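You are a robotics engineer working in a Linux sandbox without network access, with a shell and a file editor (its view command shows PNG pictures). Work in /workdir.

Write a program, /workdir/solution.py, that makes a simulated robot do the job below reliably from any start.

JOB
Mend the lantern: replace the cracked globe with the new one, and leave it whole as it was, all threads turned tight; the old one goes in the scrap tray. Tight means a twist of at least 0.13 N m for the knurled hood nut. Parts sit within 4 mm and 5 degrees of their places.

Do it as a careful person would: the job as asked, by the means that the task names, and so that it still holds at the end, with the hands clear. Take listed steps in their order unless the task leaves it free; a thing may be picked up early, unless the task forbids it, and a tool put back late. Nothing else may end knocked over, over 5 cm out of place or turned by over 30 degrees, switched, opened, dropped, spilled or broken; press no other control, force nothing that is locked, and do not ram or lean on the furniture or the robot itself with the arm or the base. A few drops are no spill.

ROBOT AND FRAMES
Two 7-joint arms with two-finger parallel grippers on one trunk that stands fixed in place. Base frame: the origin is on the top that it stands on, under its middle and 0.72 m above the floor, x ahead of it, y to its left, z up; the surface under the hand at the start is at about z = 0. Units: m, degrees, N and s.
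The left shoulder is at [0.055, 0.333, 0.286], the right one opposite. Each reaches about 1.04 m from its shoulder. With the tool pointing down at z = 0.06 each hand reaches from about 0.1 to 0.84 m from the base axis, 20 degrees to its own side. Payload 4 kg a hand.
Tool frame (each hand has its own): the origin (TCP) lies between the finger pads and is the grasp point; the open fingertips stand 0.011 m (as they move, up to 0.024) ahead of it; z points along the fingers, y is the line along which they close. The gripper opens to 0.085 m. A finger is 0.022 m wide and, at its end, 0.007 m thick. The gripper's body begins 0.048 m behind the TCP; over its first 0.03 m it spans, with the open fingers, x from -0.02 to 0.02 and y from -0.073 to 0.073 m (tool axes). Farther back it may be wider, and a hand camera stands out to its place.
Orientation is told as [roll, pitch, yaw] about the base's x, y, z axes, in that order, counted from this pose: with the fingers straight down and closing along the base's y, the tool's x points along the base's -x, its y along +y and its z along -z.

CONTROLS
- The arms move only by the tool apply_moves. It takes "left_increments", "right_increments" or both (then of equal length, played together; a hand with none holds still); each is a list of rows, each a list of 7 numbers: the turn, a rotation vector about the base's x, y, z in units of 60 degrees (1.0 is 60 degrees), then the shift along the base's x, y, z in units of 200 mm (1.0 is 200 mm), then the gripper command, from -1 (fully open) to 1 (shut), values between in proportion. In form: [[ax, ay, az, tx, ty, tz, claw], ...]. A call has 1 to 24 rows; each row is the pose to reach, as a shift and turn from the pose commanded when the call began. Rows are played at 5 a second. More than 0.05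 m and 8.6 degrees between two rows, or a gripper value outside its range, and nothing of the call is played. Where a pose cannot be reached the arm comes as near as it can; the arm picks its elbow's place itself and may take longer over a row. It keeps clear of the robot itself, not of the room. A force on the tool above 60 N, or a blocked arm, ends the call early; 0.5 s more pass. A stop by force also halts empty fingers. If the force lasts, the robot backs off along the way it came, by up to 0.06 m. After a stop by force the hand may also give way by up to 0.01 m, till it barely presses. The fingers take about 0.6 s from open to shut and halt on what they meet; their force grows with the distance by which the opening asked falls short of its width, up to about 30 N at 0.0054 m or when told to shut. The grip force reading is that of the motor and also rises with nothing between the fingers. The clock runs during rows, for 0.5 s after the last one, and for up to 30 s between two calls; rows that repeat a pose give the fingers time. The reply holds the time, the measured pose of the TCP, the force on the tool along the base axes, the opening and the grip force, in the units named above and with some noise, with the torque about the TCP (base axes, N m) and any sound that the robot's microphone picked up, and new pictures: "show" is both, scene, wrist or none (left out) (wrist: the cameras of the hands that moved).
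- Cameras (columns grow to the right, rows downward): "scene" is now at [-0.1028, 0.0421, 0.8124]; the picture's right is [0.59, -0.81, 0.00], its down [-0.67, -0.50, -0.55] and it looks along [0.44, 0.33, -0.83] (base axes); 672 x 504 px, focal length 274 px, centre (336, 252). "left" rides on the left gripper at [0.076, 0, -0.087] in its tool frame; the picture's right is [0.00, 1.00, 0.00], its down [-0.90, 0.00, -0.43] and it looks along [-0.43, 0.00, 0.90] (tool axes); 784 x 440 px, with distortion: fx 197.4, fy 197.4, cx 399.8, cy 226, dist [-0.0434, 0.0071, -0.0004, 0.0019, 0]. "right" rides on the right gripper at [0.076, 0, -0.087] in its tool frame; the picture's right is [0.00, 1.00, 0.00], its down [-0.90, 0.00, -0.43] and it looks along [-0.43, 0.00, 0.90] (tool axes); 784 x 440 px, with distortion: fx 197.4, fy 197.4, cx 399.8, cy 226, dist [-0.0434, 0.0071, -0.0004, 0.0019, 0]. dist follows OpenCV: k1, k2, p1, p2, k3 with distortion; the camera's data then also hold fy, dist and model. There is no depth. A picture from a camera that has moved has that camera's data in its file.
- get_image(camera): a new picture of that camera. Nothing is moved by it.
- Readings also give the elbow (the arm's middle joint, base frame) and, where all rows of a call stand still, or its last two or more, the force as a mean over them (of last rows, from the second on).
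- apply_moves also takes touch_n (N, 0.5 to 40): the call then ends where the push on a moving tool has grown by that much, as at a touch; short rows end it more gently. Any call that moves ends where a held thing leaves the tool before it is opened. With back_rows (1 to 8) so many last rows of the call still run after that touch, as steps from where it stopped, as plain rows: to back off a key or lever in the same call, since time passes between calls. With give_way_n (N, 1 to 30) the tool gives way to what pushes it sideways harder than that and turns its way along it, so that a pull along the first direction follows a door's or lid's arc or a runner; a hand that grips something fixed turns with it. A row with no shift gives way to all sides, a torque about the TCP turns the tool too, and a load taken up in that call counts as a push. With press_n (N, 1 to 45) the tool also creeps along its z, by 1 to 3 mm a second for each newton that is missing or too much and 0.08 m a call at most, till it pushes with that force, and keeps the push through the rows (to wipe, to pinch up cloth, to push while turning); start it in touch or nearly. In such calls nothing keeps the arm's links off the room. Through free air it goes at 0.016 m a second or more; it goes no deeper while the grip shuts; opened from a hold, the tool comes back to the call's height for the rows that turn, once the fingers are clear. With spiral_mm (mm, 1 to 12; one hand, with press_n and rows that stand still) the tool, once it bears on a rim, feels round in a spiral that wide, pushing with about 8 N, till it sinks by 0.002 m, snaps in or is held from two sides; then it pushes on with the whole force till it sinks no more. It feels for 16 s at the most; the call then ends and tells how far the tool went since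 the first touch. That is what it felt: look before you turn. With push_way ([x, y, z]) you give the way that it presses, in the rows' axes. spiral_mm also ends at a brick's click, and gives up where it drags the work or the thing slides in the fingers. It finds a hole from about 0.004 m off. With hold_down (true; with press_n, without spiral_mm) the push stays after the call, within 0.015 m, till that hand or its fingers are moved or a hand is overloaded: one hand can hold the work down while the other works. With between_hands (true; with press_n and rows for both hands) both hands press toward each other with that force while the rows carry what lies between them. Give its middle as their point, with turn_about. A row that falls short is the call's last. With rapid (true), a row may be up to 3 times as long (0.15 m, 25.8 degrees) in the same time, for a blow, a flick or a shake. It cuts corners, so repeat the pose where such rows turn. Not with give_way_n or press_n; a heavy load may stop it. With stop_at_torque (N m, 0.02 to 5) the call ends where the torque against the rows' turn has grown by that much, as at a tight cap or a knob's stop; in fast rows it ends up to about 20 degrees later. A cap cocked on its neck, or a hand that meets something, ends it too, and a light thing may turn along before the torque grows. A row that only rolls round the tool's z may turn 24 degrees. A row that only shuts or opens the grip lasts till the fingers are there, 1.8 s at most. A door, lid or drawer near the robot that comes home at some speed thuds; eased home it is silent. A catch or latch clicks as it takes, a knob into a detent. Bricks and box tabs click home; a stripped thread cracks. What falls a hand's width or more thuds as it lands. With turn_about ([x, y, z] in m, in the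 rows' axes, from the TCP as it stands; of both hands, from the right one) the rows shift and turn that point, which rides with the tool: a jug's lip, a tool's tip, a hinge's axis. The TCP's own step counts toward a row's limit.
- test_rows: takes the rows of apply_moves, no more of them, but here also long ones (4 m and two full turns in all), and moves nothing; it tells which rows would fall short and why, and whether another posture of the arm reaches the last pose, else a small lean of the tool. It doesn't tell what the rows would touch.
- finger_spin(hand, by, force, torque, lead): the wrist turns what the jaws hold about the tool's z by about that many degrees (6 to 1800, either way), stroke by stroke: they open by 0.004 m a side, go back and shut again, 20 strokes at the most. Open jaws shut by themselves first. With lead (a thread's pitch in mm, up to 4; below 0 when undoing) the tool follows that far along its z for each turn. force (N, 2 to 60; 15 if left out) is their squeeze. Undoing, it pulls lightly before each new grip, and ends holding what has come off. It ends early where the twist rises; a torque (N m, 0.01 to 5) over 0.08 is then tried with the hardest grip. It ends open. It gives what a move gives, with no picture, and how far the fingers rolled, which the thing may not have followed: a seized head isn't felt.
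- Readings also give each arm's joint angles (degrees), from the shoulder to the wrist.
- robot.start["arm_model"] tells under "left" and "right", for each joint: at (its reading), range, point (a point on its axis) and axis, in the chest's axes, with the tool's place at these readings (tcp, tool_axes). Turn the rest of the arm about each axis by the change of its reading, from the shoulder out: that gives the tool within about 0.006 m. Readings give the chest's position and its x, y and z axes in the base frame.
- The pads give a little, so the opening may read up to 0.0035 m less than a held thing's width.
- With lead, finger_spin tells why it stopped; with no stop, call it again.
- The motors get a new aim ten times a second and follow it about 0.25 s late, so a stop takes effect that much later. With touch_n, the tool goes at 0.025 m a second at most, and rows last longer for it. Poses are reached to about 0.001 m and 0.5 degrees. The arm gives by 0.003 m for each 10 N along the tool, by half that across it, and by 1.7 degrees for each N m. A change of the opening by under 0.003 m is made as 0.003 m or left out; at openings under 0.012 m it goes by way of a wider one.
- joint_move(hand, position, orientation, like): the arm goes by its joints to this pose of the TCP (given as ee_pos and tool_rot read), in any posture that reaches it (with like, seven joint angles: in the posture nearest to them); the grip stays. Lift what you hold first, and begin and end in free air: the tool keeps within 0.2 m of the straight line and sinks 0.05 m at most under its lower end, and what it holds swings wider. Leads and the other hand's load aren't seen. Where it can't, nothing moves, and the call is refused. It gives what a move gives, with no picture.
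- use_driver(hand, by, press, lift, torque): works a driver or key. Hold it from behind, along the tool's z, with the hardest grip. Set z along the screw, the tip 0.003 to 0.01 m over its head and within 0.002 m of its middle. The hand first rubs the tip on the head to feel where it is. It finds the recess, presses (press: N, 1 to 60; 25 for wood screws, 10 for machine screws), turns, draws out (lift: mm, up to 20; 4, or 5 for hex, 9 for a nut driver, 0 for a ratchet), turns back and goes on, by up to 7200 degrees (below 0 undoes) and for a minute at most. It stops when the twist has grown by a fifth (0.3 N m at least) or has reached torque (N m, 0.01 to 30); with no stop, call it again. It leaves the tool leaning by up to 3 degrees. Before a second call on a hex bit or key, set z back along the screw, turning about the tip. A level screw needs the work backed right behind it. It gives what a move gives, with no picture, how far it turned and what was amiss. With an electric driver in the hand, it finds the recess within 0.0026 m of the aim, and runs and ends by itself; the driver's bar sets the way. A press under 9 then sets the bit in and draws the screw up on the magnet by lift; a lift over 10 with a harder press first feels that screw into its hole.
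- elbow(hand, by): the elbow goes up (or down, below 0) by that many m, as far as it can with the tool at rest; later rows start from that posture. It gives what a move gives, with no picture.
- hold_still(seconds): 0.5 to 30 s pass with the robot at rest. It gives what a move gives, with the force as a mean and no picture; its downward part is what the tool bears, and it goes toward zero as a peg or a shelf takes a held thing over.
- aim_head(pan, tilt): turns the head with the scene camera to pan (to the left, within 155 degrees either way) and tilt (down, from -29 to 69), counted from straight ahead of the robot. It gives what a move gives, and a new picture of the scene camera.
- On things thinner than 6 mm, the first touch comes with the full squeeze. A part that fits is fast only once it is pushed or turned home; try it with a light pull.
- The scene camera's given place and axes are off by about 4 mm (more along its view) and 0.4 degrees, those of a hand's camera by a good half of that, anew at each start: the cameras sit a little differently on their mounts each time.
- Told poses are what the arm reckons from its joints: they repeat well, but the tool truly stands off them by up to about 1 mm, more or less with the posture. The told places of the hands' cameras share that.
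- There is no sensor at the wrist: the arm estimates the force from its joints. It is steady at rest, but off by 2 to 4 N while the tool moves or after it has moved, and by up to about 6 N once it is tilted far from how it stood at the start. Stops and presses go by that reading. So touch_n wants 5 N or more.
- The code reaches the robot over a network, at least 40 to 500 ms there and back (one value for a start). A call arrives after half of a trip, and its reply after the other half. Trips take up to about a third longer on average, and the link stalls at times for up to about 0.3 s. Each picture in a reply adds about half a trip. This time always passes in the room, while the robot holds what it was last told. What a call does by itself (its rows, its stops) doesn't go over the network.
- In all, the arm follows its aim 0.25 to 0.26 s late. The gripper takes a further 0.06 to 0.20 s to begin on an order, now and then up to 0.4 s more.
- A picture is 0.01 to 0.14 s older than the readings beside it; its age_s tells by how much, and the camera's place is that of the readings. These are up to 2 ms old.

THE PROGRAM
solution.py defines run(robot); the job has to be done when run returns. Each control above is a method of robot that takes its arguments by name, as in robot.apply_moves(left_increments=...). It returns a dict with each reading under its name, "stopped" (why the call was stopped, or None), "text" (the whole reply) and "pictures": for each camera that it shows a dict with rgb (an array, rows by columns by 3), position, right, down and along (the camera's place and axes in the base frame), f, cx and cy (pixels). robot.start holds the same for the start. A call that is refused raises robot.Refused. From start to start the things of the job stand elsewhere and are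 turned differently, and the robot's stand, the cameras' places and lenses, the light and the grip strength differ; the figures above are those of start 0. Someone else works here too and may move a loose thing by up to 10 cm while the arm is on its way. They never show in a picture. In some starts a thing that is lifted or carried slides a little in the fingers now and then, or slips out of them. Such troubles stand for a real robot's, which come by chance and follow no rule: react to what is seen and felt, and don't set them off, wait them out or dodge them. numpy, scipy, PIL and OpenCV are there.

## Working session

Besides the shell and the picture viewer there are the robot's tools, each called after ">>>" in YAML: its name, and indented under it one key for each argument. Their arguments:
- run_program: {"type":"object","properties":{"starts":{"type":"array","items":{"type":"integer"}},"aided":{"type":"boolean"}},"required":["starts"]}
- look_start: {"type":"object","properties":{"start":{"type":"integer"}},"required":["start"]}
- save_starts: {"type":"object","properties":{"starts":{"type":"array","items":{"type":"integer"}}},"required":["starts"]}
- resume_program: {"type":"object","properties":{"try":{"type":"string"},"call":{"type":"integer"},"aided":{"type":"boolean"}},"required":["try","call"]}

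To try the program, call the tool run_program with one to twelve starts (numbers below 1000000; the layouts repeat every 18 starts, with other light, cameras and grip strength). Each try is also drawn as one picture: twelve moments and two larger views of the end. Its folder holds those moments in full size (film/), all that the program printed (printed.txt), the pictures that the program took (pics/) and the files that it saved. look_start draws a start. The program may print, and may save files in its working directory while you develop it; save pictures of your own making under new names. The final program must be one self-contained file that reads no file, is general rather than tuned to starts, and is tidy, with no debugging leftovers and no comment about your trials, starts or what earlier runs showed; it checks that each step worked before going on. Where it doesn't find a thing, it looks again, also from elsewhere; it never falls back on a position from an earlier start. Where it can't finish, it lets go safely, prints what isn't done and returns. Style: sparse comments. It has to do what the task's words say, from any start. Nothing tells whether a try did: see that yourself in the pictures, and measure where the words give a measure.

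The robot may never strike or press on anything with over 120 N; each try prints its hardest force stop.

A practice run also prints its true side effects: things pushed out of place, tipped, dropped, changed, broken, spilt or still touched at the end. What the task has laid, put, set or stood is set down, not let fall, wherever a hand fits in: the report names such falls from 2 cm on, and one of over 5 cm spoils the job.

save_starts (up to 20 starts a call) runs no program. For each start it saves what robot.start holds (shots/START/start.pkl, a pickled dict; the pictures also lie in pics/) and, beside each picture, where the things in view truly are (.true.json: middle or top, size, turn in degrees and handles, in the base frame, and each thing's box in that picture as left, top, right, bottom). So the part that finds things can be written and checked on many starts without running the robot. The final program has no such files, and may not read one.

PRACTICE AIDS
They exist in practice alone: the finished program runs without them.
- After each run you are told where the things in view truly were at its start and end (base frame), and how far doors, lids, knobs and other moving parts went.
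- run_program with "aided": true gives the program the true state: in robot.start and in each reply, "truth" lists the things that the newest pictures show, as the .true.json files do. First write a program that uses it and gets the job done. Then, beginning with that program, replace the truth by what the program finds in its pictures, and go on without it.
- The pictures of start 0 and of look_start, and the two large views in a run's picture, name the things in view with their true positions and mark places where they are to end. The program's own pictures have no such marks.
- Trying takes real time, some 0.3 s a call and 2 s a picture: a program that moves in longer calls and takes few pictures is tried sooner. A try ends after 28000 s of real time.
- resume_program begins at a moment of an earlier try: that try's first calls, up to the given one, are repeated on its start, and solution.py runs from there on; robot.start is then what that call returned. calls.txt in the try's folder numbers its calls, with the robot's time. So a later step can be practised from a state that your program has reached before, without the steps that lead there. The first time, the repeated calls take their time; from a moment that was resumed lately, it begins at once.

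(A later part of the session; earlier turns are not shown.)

```bash
cd /workdir && cat src/c_fit.py src/d_arm.py
```

```text
def is_bench(c):
    return (c[..., 2] > 1.16 * c[..., 0]) & (c[..., 2] > 1.02 * c[..., 1]) & (c[..., 1] > c[..., 0]) & (c[..., 2] > 40)


def is_yellow(c):
    return (c[..., 2] < 0.5 * c[..., 0]) & (c[..., 1] > 0.66 * c[..., 0]) & (c[..., 1] < 0.92 * c[..., 0]) & (c[..., 0] > 140)


def is_brass(c):
    return (c[..., 2] < 0.68 * c[..., 0]) & (c[..., 1] > 0.62 * c[..., 0]) & (c[..., 1] < 0.97 * c[..., 0]) & (c[..., 0] > 60)


def is_red(c):
    return (c[..., 0] > 1.6 * c[..., 1]) & (c[..., 0] > 1.5 * c[..., 2]) & (c[..., 0] > 50)


def is_steel(c):
    return (c.min(-1) > 0.76 * c.max(-1)) & (c[..., 0] > 100)


def is_glass(c):
    return (c[..., 2] > 0.72 * c[..., 0]) & (c[..., 2] > 40)


@dataclass(frozen=True)
class Grip:
    """The TCP stands `offset`, in tool axes, from this height on a part's axis; the tool leans against that axis."""
    height: float
    lean: float = 0.0
    offset: tuple = (0.0, 0.0, 0.0)


@dataclass(frozen=True)
class Part:
    """A round part of the lantern. Heights count from its foot."""
    name: str
    seat: float         # height of its foot on the lantern
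    height: float
    radius: float
    rings: tuple        # (radius, height, edge); edge 1: lighter inside, -1: darker inside, 0: any change
    face: tuple         # (radius, height, colour test) of a circle on its surface
    grips: tuple
    width: float        # opening when held
    opening: float      # opening on the way in
    bore: float         # height of the opening that has to be lined up
    entry: float        # how far above its seat that opening comes into play
    play: float
    carry: float = 0.03  # height at which its foot is carried
    window: float = 1.0  # radius of the opening on top through which its lower rings are seen


GLOBE_RINGS = ((0.0405, 0.078, 1), (0.0375, 0.078, -1), (0.0375, 0.0, -1))
NUT = Part('hood nut', 0.213, 0.0165, 0.012, ((0.012, 0.0108, 1),), (0.006, 0.014, is_brass),
           grips=(Grip(0.026),), width=0.023, opening=0.045, bore=0.0, entry=0.008, play=0.001)
HOOD = Part('hood', 0.177, 0.036, 0.064, ((0.064, 0.001, 0), (0.0037, 0.036, -1)), (0.05, 0.008, is_brass),
            grips=(Grip(0.0445),), width=0.0517, opening=0.072, bore=0.035, entry=0.01, play=0.001)
BAFFLE = Part('heat baffle', 0.173, 0.036, 0.045, ((0.045, 0.003, 1), (0.0125, 0.036, 1), (0.0057, 0.036, -1)),
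              (0.037, 0.004, is_steel), grips=(Grip(0.0415),), width=0.0239, opening=0.048, bore=0.003, entry=0.047, play=0.001)
GUARD = Part('globe guard', 0.09, 0.083, 0.047, ((0.0467, 0.0825, 1), (0.0335, 0.083, -1), (0.0436, 0.0, -1)),
             (0.04, 0.083, is_steel), grips=(Grip(0.081, 35, (0, 0.0383, -0.0145)), Grip(0.081, 35, (0, -0.0383, -0.0145))),
             width=0.0157, opening=0.025, bore=0.0, entry=0.082, play=0.002, window=0.031)
OLD_GLOBE = Part('cracked globe', 0.09, 0.078, 0.0405, GLOBE_RINGS, (0.039, 0.078, is_glass),
                 grips=(Grip(0.065, 35), Grip(0.065, -35)), width=0.08, opening=FULL_OPEN, bore=0.0, entry=0.012, play=0.002, carry=0.045)
NEW_GLOBE = replace(OLD_GLOBE, name='new globe', face=(0.02, 0.03, is_glass))

STANDING = np.array([0.004, 0.004, 0.0006, 0.05, 0.05, 0.15])
LOOSE = np.array([0.004, 0.004, 0.004, 4.0, 4.0, 0.15])


@dataclass
class Sighting:
    foot: np.ndarray
    axis: np.ndarray
    support: float


def finger_reach(width):
    return 0.011 + np.sqrt(0.05715 ** 2 - (width / 2 - 0.0054) ** 2) - 0.0435


def mask_gripper(view, p, R, width):
    """Marks the pixels that the hand's own gripper hides."""
    def slab(x, y0, y1, z):
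        return [[sx * x, y, z] for sx in (-1, 1) for y in (y0, y1)]

    tip, gap = finger_reach(width), width / 2
    solids = [slab(0.0115, gap - 0.0005, gap + 0.008, tip) + slab(0.0115, gap - 0.0005, gap + 0.01, tip - 0.038),
              slab(0.012, gap + 0.004, gap + 0.012, tip - 0.024) + slab(0.014, gap + 0.003, gap + 0.03, tip - 0.056),
              slab(0.02, gap + 0.001, gap + 0.013, tip - 0.04) + slab(0.02, 0.006, 0.02, -0.07),
              slab(0.014, gap + 0.015, gap + 0.031, tip - 0.052) + slab(0.016, 0.045, 0.075, -0.085),
              slab(0.018, 0.0, 0.02, -0.052) + slab(0.035, 0.0, 0.045, -0.085)]
    view.hidden = np.zeros(view.image.shape[:2], np.uint8)
    for solid in solids:
        for side in (-1, 1):
            outline = view.project(p + np.multiply(solid, [1, side, 1]) @ R.T)
            cv2.fillConvexPoly(view.hidden, cv2.convexHull(outline.round().astype(np.int32)), 1)


def trace(view, points, reach, edge, unhidden=True):
    """Finds the edge near a closed curve: its pixels, normals, and which are found and visible."""
    pixels = view.project(points)
    along = np.roll(pixels, -1, 0) - np.roll(pixels, 1, 0)
    normal = unit(along[:, ::-1] * [1, -1] + 1e-9)
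    normal *= np.sign(np.sum(normal * (pixels - pixels.mean(0))))
    steps = np.arange(-reach - 1, reach + 1.01, 0.25)
    profile = view.sample(pixels[:, None] + steps[:, None] * normal[:, None])
    change, steps = profile[:, :-4] - profile[:, 4:], steps[2:-2]
    strength = edge * change @ [1.0, 0.5, 0.1] if edge else np.linalg.norm(change, axis=-1)
    k = np.argmax(strength * (1 - 0.3 * (steps / (reach + 1)) ** 2), 1).clip(1, len(steps) - 2)
    a, b, c = (strength[np.arange(len(k)), k + i] for i in (-1, 0, 1))
    offset = steps[k] + 0.25 * np.clip(0.5 * (a - c) / np.minimum(a - 2 * b + c, -1e-6), -1, 1)
    visible = view.shows(pixels) & unhidden
    return pixels + offset[:, None] * normal, normal, visible & (b > 4) & (np.abs(offset) < reach), visible


def adjust(misses, slack, x, scale):
    """Robust least squares on pixel misses, with `slack` as the spread expected of each unknown."""
    def cost(x):
        e = misses(x)
        return np.r_[np.sign(e) * scale * np.sqrt(np.log1p((e / scale) ** 2)), 0.5 * x / slack]
    return least_squares(cost, x, x_scale=slack, max_nfev=15).x


def fit_part(views, part, foot, axis=UP, slack=STANDING, reaches=(5, 3, 1.5, 1.5)):
    """Fits the part's rings to the pictures, starting from a rough pose."""
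    pairs = [(view, ring) for view in views for ring in part.rings]
    pivot = part.rings[0][1]

    def pose(x):
        tilted = turned([x[3], x[4], 0]) @ axis
        return foot + x[:3] + pivot * (axis - tilted), tilted

    def outline(x, ring):
        return circle(*pose(x), ring[0], ring[1], 120 if ring[0] > 0.02 else 60)

    def unhidden(x, view, ring):
        base, up = pose(x)
        points = outline(x, ring)
        rays = view.eye - points
        crossings = points + rays * ((part.height - ring[1]) / (rays @ up))[:, None]
        return (np.linalg.norm(crossings - base - part.height * up, axis=1) < part.window) | (ring[1] > 0)

    def misses(x):
        return np.concatenate([(np.sum((view.project(outline(x, ring)) - pixels) * normal, 1) + x[5] * (ring[2] or 1))[found]
                               for (view, ring), (pixels, normal, found, _) in zip(pairs, marks)])

    x = np.zeros(6)
    for reach in reaches:
        marks = [trace(view, outline(x, ring), reach, ring[2], unhidden(x, view, ring)) for view, ring in pairs]
        x = adjust(misses, slack, x, max(0.3, reach / 5))
    visible = sum(mark[3].sum() for mark in marks)
    support = np.sum(np.abs(misses(x)) < 0.6) / max(visible, 25 * len(views))
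    radius, height, has_colour = part.face
    face = circle(*pose(x), radius, height, 40)
    matches = np.concatenate([has_colour(view.colours(face))[view.shows(view.project(face))] for view in views])
    return Sighting(*pose(x), float(support) if matches.sum() > 0.6 * len(matches) else 0.0)


def ring_scores(view, points, radius, step):
    """How well a ring of this radius is outlined round each of the points of a plane."""
    colours = view.colours(points)
    gx, gy = (cv2.Sobel(colours, cv2.CV_32F, *order) / 8 for order in ((1, 0), (0, 1)))
    field = np.sum((gx + 1j * gy) ** 2, -1) / (np.sum(gx ** 2 + gy ** 2, -1) + 12)
    field *= view.shows(view.project(points))
    x, y, _ = np.moveaxis(plane(np.zeros(3), radius + 3 * step, step), -1, 0)
    weight = np.exp(-0.5 * ((np.hypot(x, y) - radius) / (0.8 * step)) ** 2)
    return fftconvolve(field, weight * np.exp(-2j * np.arctan2(y, x)) / weight.sum(), 'same').real


def search_part(views, part, near, within, step=0.0015, slack=STANDING):
    """The upright places round `near` that look most like the part, best first."""
    radius, height, _ = part.rings[0]
    points = plane(near + height * UP, within + radius + 3 * step, step)
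    score = sum(ring_scores(view, points, radius, step) for view in views)
    score[np.linalg.norm(points[..., :2] - near[:2], axis=-1) > within] = -np.inf
    peaks = np.argwhere((score == ndimage.maximum_filter(score, 9)) & (score > 0.15))
    peaks = sorted(map(tuple, peaks), key=lambda peak: -score[peak])[:6]
    sightings = [fit_part(views, part, points[peak] - height * UP, slack=slack, reaches=(3, 1.5, 1.5)) for peak in peaks]
    return sorted(sightings, key=lambda sighting: -sighting.support)


def calibrate(views, foot):
    """The camera's mounting error and the hood's place, from several views of the hood's rim."""
    radius, height, edge = HOOD.rings[0]
    slack = np.array([0.003, 0.003, 0.008, 0.3, 0.3, 0.3, 0.006, 0.006, 0.2])

    def rim(x):
        for view in views:
            view.remount(x[:6])
        return circle(foot + [x[6], x[7], 0], UP, radius, height)

    def misses(x):
        points = rim(x)
        return np.concatenate([(np.sum((view.project(points) - pixels) * normal, 1) + x[8])[found]
                               for view, (pixels, normal, found, _) in zip(views, marks)])

    x = np.zeros(9)
    for reach in (12, 6, 3, 1.5, 1.5):
        points = rim(x)
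        marks = [trace(view, points, reach, edge) for view in views]
        x = adjust(misses, slack, x, max(0.3, reach / 5))
    support = np.sum(np.abs(misses(x)) < 0.6) / (120 * len(views))
    return x[:6], Sighting(foot + [x[6], x[7], 0], UP, support)


def sight_rod(view, top):
    """How far the rod's brass tip lies to the side of `top`: that direction and the distance, or None."""
    step, across = 0.0002, unit(np.cross(UP, view.eye - top))
    steps = np.arange(-70, 71) * step
    colours = view.colours(top + steps[:, None] * across - np.linspace(0.001, 0.006, 6)[:, None, None] * UP)
    brass = np.mean((colours[..., 0] - colours[..., 2]) / (colours[..., 0] + colours[..., 2] + 20), 0)
    peak = np.argmax(ndimage.uniform_filter1d(brass, 25))
    ends = []
    for way in (-1, 1):
        run = brass[peak::way][:35]
        inside = np.median(run[:10])
        level = (inside + run.min()) / 2
        k = np.argmax(run < level)
        if k == 0 or inside < 0.1 or inside - run.min() < 0.12:
            return None
        ends.append(steps[peak] + way * step * (k - (level - run[k]) / (run[k - 1] - run[k])))
    return (across[:2], np.mean(ends)) if 0.004 < ends[1] - ends[0] < 0.0085 else None


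class Link:
    """The robot with its newest readings."""

    def __init__(self, robot):
        self.robot, self.readings = robot, dict(robot.start)

    def call(self, control, **arguments):
        try:
            reply = getattr(self.robot, control)(**arguments)
        except self.robot.Refused as refusal:
            raise Trouble(f'{control} was refused: {refusal}') from None
        self.readings.update(reply)
        return reply


class Arm:
    """One arm: its kinematic model, its readings and its plain moves."""

    def __init__(self, link, side):
        self.link, self.side = link, side
        model, chest = link.readings['arm_model'][side], np.array(link.readings['chest position'])
        self.zero, self.limits = np.array(model['at']), np.array(model['range'])
        self.pivots, self.hinges = np.array(model['point']) + chest, np.array(model['axis'])
        self.zero_pose = np.array(model['tcp']) + chest, np.array(model['tool_axes']).T
        self.base, self.handedness = at_height(self.pivots[0], 0), 1 if side == 'left' else -1
        self.mount = np.zeros(6)
        self.claw = 1 - 2 * min(self.width, FULL_OPEN) / FULL_OPEN

    def reading(self, name):
        return np.array(self.link.readings[f'{self.side}_{name}'], float)

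    @property
    def p(self):
        return self.reading('ee_pos')

    @property
    def R(self):
        return Rotation.from_euler('xyz', self.reading('tool_rot'), degrees=True).as_matrix() @ FINGERS_DOWN

    @property
    def pose(self):
        return self.p, self.R

    @property
    def width(self):
        return float(self.reading('grip_width'))

    @property
    def joints(self):
        return self.reading('joint angles')

    def forward(self, joints):
        """The tool's pose, and a point and the direction of each joint's axis."""
        R, t, points, hinges = np.eye(3), np.zeros(3), [], []
        for turn, pivot, hinge in zip(turned(self.hinges * (joints - self.zero)[:, None]), self.pivots, self.hinges):
            points.append(R @ pivot + t)
            hinges.append(R @ hinge)
            t, R = t + R @ (pivot - turn @ pivot), R @ turn
        return R @ self.zero_pose[0] + t, R @ self.zero_pose[1], np.array(points), np.array(hinges)

    def solve(self, p, R):
        """The elbow-up joint angles for a pose, or None."""
        azimuth = bearing(p - 0.31 * R[:, 2] - self.base)
        roll = wrap(azimuth + 90 - bearing(-R[:, 1])) * self.handedness
        joints = np.array([azimuth * self.hinges[0, 2], 20, 0, 100, 0, 60, roll])
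        free = [0, 1, 3, 4, 5, 6]
        for _ in range(30):
            q, B, points, hinges = self.forward(joints)
            miss = np.r_[(p - q) / 0.3, np.radians(turn_between(B, R))]
            if np.abs(miss).max() < 1e-4:
                joints = wrap(joints)
                return joints if joints[3] > 0 and joints[5] > 0 else None
            J = np.c_[np.cross(hinges, q - points) / 0.3, hinges][free]
            step = np.degrees(np.linalg.solve(J @ J.T + 1e-4 * np.eye(6), J @ miss))
            joints[free] += step * min(1, 25 / np.abs(step).max())
        return None

    def joint_way(self, begin, end):
        """Joint angles on the joints' straight way between two poses, or None."""
        first, last = self.solve(*begin), self.solve(*end)
        return None if first is None or last is None else np.linspace(first, last, 25)

    def take_way(self, way, step=0.035):
        """Follows a list of joint angles with the tool, pausing only at its lower end."""
        along = row_counts([self.forward(joints)[:2] for joints in way], step, 7.3)
        marks = np.linspace(0, along[-1], int(along[-1]) + 2)[1:]
        poses = [self.forward(joints)[:2] for joints in np.transpose([np.interp(marks, along, joint) for joint in way.T])]
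        first = -(-len(poses) % 14) if poses[-1][0][2] > poses[0][0][2] else 0
        for k in range(first, len(poses), 14):
            self.raise_elbow()
            stopped = self.follow(poses[max(k, 0):k + 14])
            if stopped:
                return stopped
        return self.raise_elbow()

    def swing(self, p, R):
        way = self.joint_way(self.pose, (p, R))
        if way is None:
            raise Trouble(f'the {self.side} arm cannot reach a pose')
        return self.take_way(way)

    def raise_elbow(self):
        """The elbow wanders while the tool moves; this brings it back up."""
        joints = self.solve(self.p, self.R)
        if joints is not None and np.linalg.norm(self.forward(joints)[2][3] - self.reading('elbow')) > 0.07:
            self.link.call('elbow', hand=self.side, by=0.3)

    def rows(self, rows, **options):
        """Plays (turn, shift) rows. Returns why the call stopped, or None."""
        increments = [[*map(float, turn / 60), *map(float, shift / 0.2), float(self.claw)] for turn, shift in rows]
        reply = self.link.call('apply_moves', **{f'{self.side}_increments': increments}, **options)
        if 'out of reach' in reply['text']:
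            raise Trouble(f'the {self.side} arm fell short of a pose')
        return reply['stopped']

    def follow(self, poses, **options):
        """Goes through these poses, counting each call from the measured pose."""
        for k in range(0, len(poses), 20):
            p, R = self.p, self.R
            stopped = self.rows([(turn_between(R, B), q - p) for q, B in poses[k:k + 20]], **options)
            if stopped:
                return stopped
        return None

    def line(self, p, R=None, step=0.03, **options):
        start, begin = self.p, self.R
        turn = turn_between(begin, begin if R is None else R)
        count = int(np.ceil(max(np.linalg.norm(p - start) / step, np.linalg.norm(turn) / 7, 1)))
        shares = np.arange(1, count + 1) / count
        return self.follow([(start + s * (p - start), turned(s * turn) @ begin) for s in shares], **options)

    def jump(self, p, R):
        """Goes to a pose in the elbow-up posture from any posture."""
        joints = self.solve(p, R)
        if joints is None:
            raise Trouble(f'the {self.side} arm cannot reach a pose')
        angles = Rotation.from_matrix(R @ FINGERS_DOWN).as_euler('xyz', degrees=True)
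        self.link.call('joint_move', hand=self.side, position=p.tolist(), orientation=angles.tolist(), like=joints.tolist())

    def rise(self, by, step=0.02, **options):
        """Goes straight up, or down if `by` is below zero."""
        count = int(np.ceil(abs(by) / step))
        for first in range(0, count, 24):
            shifts = np.arange(1, min(24, count - first) + 1) * by / count
            stopped = self.rows([(np.zeros(3), shift * UP) for shift in shifts], **options)
            if stopped:
                return stopped
        return None

    def roll(self, by, lift=0.0, **options):
        count = int(np.ceil(abs(by) / 11.5))
        return self.rows([(s * by * UP, s * lift * UP) for s in np.arange(1, count + 1) / count], **options)

    def settle(self, p, R, within=0.0004):
        """Lines up exactly. Friction swallows small steps, so each correction comes in afresh from one side."""
        outward = unit(at_height(p, 0) - self.base)
        back = 0.003 * (np.cross(UP, outward) + outward) + 0.006 * UP
        for _ in range(4):
            if dist(p, self.p) < within and abs(p[2] - self.p[2]) < 0.0015 and np.linalg.norm(turn_between(self.R, R)) < 0.6:
                return
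            askew = np.linalg.norm(turn_between(self.R, R)) > 0.35
            self.follow([(p + s * back, R if askew else self.R) for s in (1, 1, 0.6, 0.25, 0, 0)])

    def grip(self, width):
        self.claw = 1 - 2 * width / FULL_OPEN
        return self.rows([(np.zeros(3), np.zeros(3))])

    def spin(self, by, **options):
        reply = self.link.call('finger_spin', hand=self.side, by=by, force=25, lead=float(np.sign(by)), **options)
        self.claw = 1 - 2 * self.width / FULL_OPEN
        return abs(reply['fingers rolled']), reply['stopped'] or ''

    def look(self):
        view = View(self.link.call('get_image', camera=self.side)['pictures'][self.side], self.mount)
        mask_gripper(view, self.p, self.R, self.width)
        return view
```

```bash
cd /workdir && cat src/e_bench.py
```

```text
def find_lantern(views):
    """Likely places of the lantern, from its round yellow hood, best first."""
    step, (radius, height, _) = 0.005, HOOD.rings[0]
    points = plane([0.1, 0, HOOD.seat + height], 0.9, step)
    r = np.linalg.norm(plane(np.zeros(3), 0.1, step), axis=-1)
    disc, border = (mask / mask.sum() for mask in (r < radius - 0.008, (r > radius + 0.012) & (r < 0.1)))
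    score = sum(fftconvolve(is_yellow(view.colours(points)), disc - border, 'same').clip(0) ** 2 for view in views)
    peaks = np.argwhere((score == ndimage.maximum_filter(score, 15)) & (score > 0.25))
    return [at_height(points[peak], 0) for peak in sorted(map(tuple, peaks), key=lambda peak: -score[peak])[:3]]


def find_tray(views, near, within):
    """The middle of the red tray, from the view that shows its rim best."""
    step, best = 0.003, (0.025, None)
    points = plane(at_height(near, 0.027), within + 0.11, step)
    for view in views:
        red = cv2.morphologyEx(is_red(view.colours(points)).astype(np.uint8), cv2.MORPH_CLOSE, np.ones((5, 5)))
        for contour in cv2.findContours(red, cv2.RETR_EXTERNAL, cv2.CHAIN_APPROX_SIMPLE)[0]:
            middle, sides, _ = cv2.minAreaRect(contour)
            middle = points[0, 0] + np.r_[middle, 0] * step
            miss = np.abs(np.sort(sides) * step - [0.14, 0.15]).sum() + 0.01 * dist(middle, view.eye) / view.eye[2]
            if miss < best[0] and cv2.contourArea(contour) > 0.7 * sides[0] * sides[1]:
                best = miss, at_height(middle, TRAY_FLOOR)
    return best[1]


def agreement(views, part, sighting):
    """The support of the two views that show the sighting best."""
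    supports = sorted(fit_part([view], part, sighting.foot, sighting.axis, reaches=(1.5,)).support for view in views)
    return np.mean(supports[-2:])


def find_on_bench(views, part, near, within, step=0.002, taken=()):
    """Where the part stands, away from the places that are `taken`."""
    best = (0.5, None)
    for sighting in search_part(views, part, near, within, step):
        support = agreement(views, part, sighting)
        if support > best[0] and all(dist(sighting.foot, foot) > 0.03 for foot in taken):
            best = support, at_height(sighting.foot, near[2])
    return best[1]


def find_on_lantern(views, part, centre):
    """Where the part stands on the lantern: in its place or caught higher up."""
    best = (0.4, None)
    for z in np.arange(part.seat, ROD_TOP + 0.003, 0.006):
        for sighting in search_part(views, part, at_height(centre, z), 0.03, slack=LOOSE)[:2]:
            support = agreement(views, part, sighting)
            if support > best[0] and tilt_of(sighting.axis) < 5:
                best = support, sighting.foot
    return at_height(best[1], part.seat) if best[1] is not None and best[1][2] < part.seat + 0.003 else best[1]


def bare_bench(view):
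    """The pixels that show the bench's blue paint and not the robot's bluish mast."""
    blue = is_bench(view.image) & (view.hidden == 0)
    green = ndimage.uniform_filter(view.image[..., 1], 3) / (ndimage.uniform_filter(view.image[..., 0], 3) + 1)
    if blue.any():
        blue &= green > 0.91 * np.median(green[blue])
    return ndimage.binary_erosion(ndimage.binary_closing(blue, iterations=2), iterations=2).astype(np.uint8)


def large_patches(mask, least):
    labels, _ = ndimage.label(mask)
    return mask & (np.bincount(labels.ravel())[labels] >= least)


class Bench:
    """What is free on the bench and what stands in the way."""
    STEP, TALLEST = 0.01, 0.28

    def __init__(self, arms):
        self.posts = {'mast foot': (np.zeros(3), 0.05, 0.3), 'mast': (np.array([-0.09, 0, 0]), 0.07, 0.9)}
        self.posts.update({arm.side: (arm.base, 0.05, 0.33) for arm in arms})
        self.clutter = self.ground = self.room = self.inland = None

    def stand(self, name, foot, radius, height):
        self.posts[name] = (foot, radius, height)

    def survey(self, views, centre):
        """Carves out all the space through which some picture shows bare bench."""
        self.ground = plane(at_height(centre, 0), 0.7, self.STEP)
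        bare = [bare_bench(view) for view in views]

        def seen_through(points):
            return sum(view.sample(view.project(points), mask, cv2.INTER_NEAREST) * (view.eye[2] > points[..., 2] + 0.05)
                       for view, mask in zip(views, bare))

        free = ndimage.binary_opening(seen_through(self.ground) >= 2)
        labels, _ = ndimage.label(free)
        sizes = np.bincount(labels[free])
        if not len(sizes):
            raise Trouble('the bench was not found')
        free = labels == np.argmax(sizes)
        hull = np.zeros(free.shape, np.uint8)
        cv2.fillConvexPoly(hull, cv2.convexHull(np.argwhere(free)[:, ::-1].astype(np.int32)), 1)
        for foot, radius, _ in self.posts.values():
            free |= (np.linalg.norm(self.ground[..., :2] - foot[:2], axis=-1) < radius + 0.025) & (hull > 0)
        covered = large_patches(ndimage.binary_opening((hull > 0) & ~free, iterations=2), 60)
        solid, voxels = covered, []
        for z in np.arange(0.005, self.TALLEST, self.STEP):
            solid = solid & (seen_through(self.ground + z * UP) == 0)
            if z < 0.03:
                covered = solid
            voxels.append(self.ground[solid] + z * UP)
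        self.room = ndimage.distance_transform_edt((hull > 0) & ~covered) * self.STEP
        self.inland = ndimage.distance_transform_edt(hull) * self.STEP
        self.clutter = cKDTree(np.vstack(voxels + [-UP[None]]))

    def gaps(self, spheres, ignore=()):
        """The gap between each sphere, given as x, y, z and radius, and anything known."""
        centres = spheres[..., :3]
        gaps = np.inf if self.clutter is None else self.clutter.query(centres, distance_upper_bound=0.1)[0] - 0.005
        for name, (foot, radius, height) in self.posts.items():
            if name not in ignore:
                beside = np.linalg.norm(centres[..., :2] - foot[:2], axis=-1) - radius
                above = np.abs(centres[..., 2] - foot[2] - height / 2) - height / 2
                gaps = np.minimum(gaps, np.hypot(beside.clip(0), above.clip(0)))
        return gaps - spheres[..., 3]

    def lift_needed(self, spheres):
        """How far up the spheres must be so that they and all the space above them are free."""
        lifts = np.arange(0, 0.34, 0.01)
        raised = spheres + lifts[:, None, None] * [0, 0, 1, 0]
        blocked = (self.gaps(raised).min(1) < 0.015) | ((raised[..., 2] - raised[..., 3]).min(1) < 0.015)
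        return lifts[blocked].max(initial=-0.01) + 0.01

    def from_edge(self, place):
        column, row = np.round((place - self.ground[0, 0])[:2] / self.STEP).astype(int).clip(0, len(self.ground) - 1)
        return self.inland[row, column]

    def free_places(self, part, near):
        """Places where the part could stand, best first: roomy ones near `near`."""
        room = self.room - part.radius
        for name, (foot, radius, height) in self.posts.items():
            if name != part.name:
                room = np.minimum(room, np.linalg.norm(self.ground[..., :2] - foot[:2], axis=-1) - radius - part.radius - 0.02 * (height > 0.05))
        merit = np.minimum(room, 0.045) + 0.2 * np.minimum(self.inland, 0.2) - 0.12 * np.linalg.norm(self.ground[..., :2] - near[:2], axis=-1)
        places, merit = self.ground[::2, ::2][room[::2, ::2] > 0.015], merit[::2, ::2][room[::2, ::2] > 0.015]
        return list(places[np.argsort(-merit)])


def hand_spheres(width):
    y = width / 2
    pairs = [(0, y + 0.004, 0.008, 0.012), (0, y + 0.008, -0.015, 0.015), (0, y + 0.015, -0.04, 0.02),
             (0, 0.05, -0.07, 0.025), (0.058, 0.025, -0.17, 0.026)]
    singles = [(0, 0, -0.09, 0.04), (*CAMERA_IN_TOOL, 0.02)] + [(0, 0, z, 0.047) for z in np.arange(-0.13, -0.33, -0.04)]
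    return np.array(pairs + [(x, -y, z, r) for x, y, z, r in pairs] + singles)


def arm_spheres(arm, joints, carried):
    """Spheres that cover the forearm and, given in tool axes, the hand and its load."""
    p, R, points, _ = arm.forward(joints)
    forearm = np.linspace(points[3], p - 0.31 * R[:, 2], 8)
    return np.vstack([np.c_[p + carried[:, :3] @ R.T, carried[:, 3]], np.c_[forearm, np.full(8, 0.048)]])


def strain(joints):
    """0 for an easy posture, more toward the joints' ends, infinite beyond what is safe."""
    if joints is None:
        return np.inf
    _, shoulder, _, elbow, twist, wrist, roll = np.abs(joints)
    near_end = np.array([(shoulder - 80) / 30, (elbow - 134) / 9, (35 - elbow) / 20, (twist - 70) / 70,
                         (28 - wrist) / 20, (wrist - 103) / 11, (roll - 120) / 48]).clip(0)
    return np.inf if near_end.max() > 1 else float(np.sum(near_end ** 2) + roll / 600)


@dataclass
class Stance:
    """How the hand takes a part: the grip, and the yaw about the part's axis."""
    grip: Grip
    yaw: float
    axis: tuple = (0.0, 0.0, 1.0)
    cost: float = 0.0
    roll: float = 0.0   # of the wrist's last joint

    @property
    def R(self):
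        return tipped(self.axis) @ attitude(self.yaw, self.grip.lean)

    def grip_point(self, foot):
        return foot + self.grip.height * np.array(self.axis) + self.R @ self.grip.offset

    def cost_with(self, roll):
        return self.cost + abs(self.roll - roll) / 150


def stances(arm, bench, part, foot, grips, ignore, axis=UP):
    """All the ways in which the arm can handle the part at this place."""
    solids = hand_spheres(part.opening)
    for grip in grips:
        for turn in range(0, 360, 10 if grip.lean else 30):
            stance = Stance(grip, bearing(foot - arm.base) + turn, axis)
            postures = [arm.solve(stance.grip_point(foot) + lift * UP, stance.R) for lift in (0, 0.06, 0.16)]
            cost = max(map(strain, postures))
            if cost < np.inf:
                gap = min(bench.gaps(arm_spheres(arm, joints, solids), ignore).min() for joints in postures)
                if gap > 0.004:
                    yield replace(stance, cost=cost + 3 * max(0, 1 - gap / 0.04) ** 2 + (grip.lean < 0), roll=postures[0][6])
```

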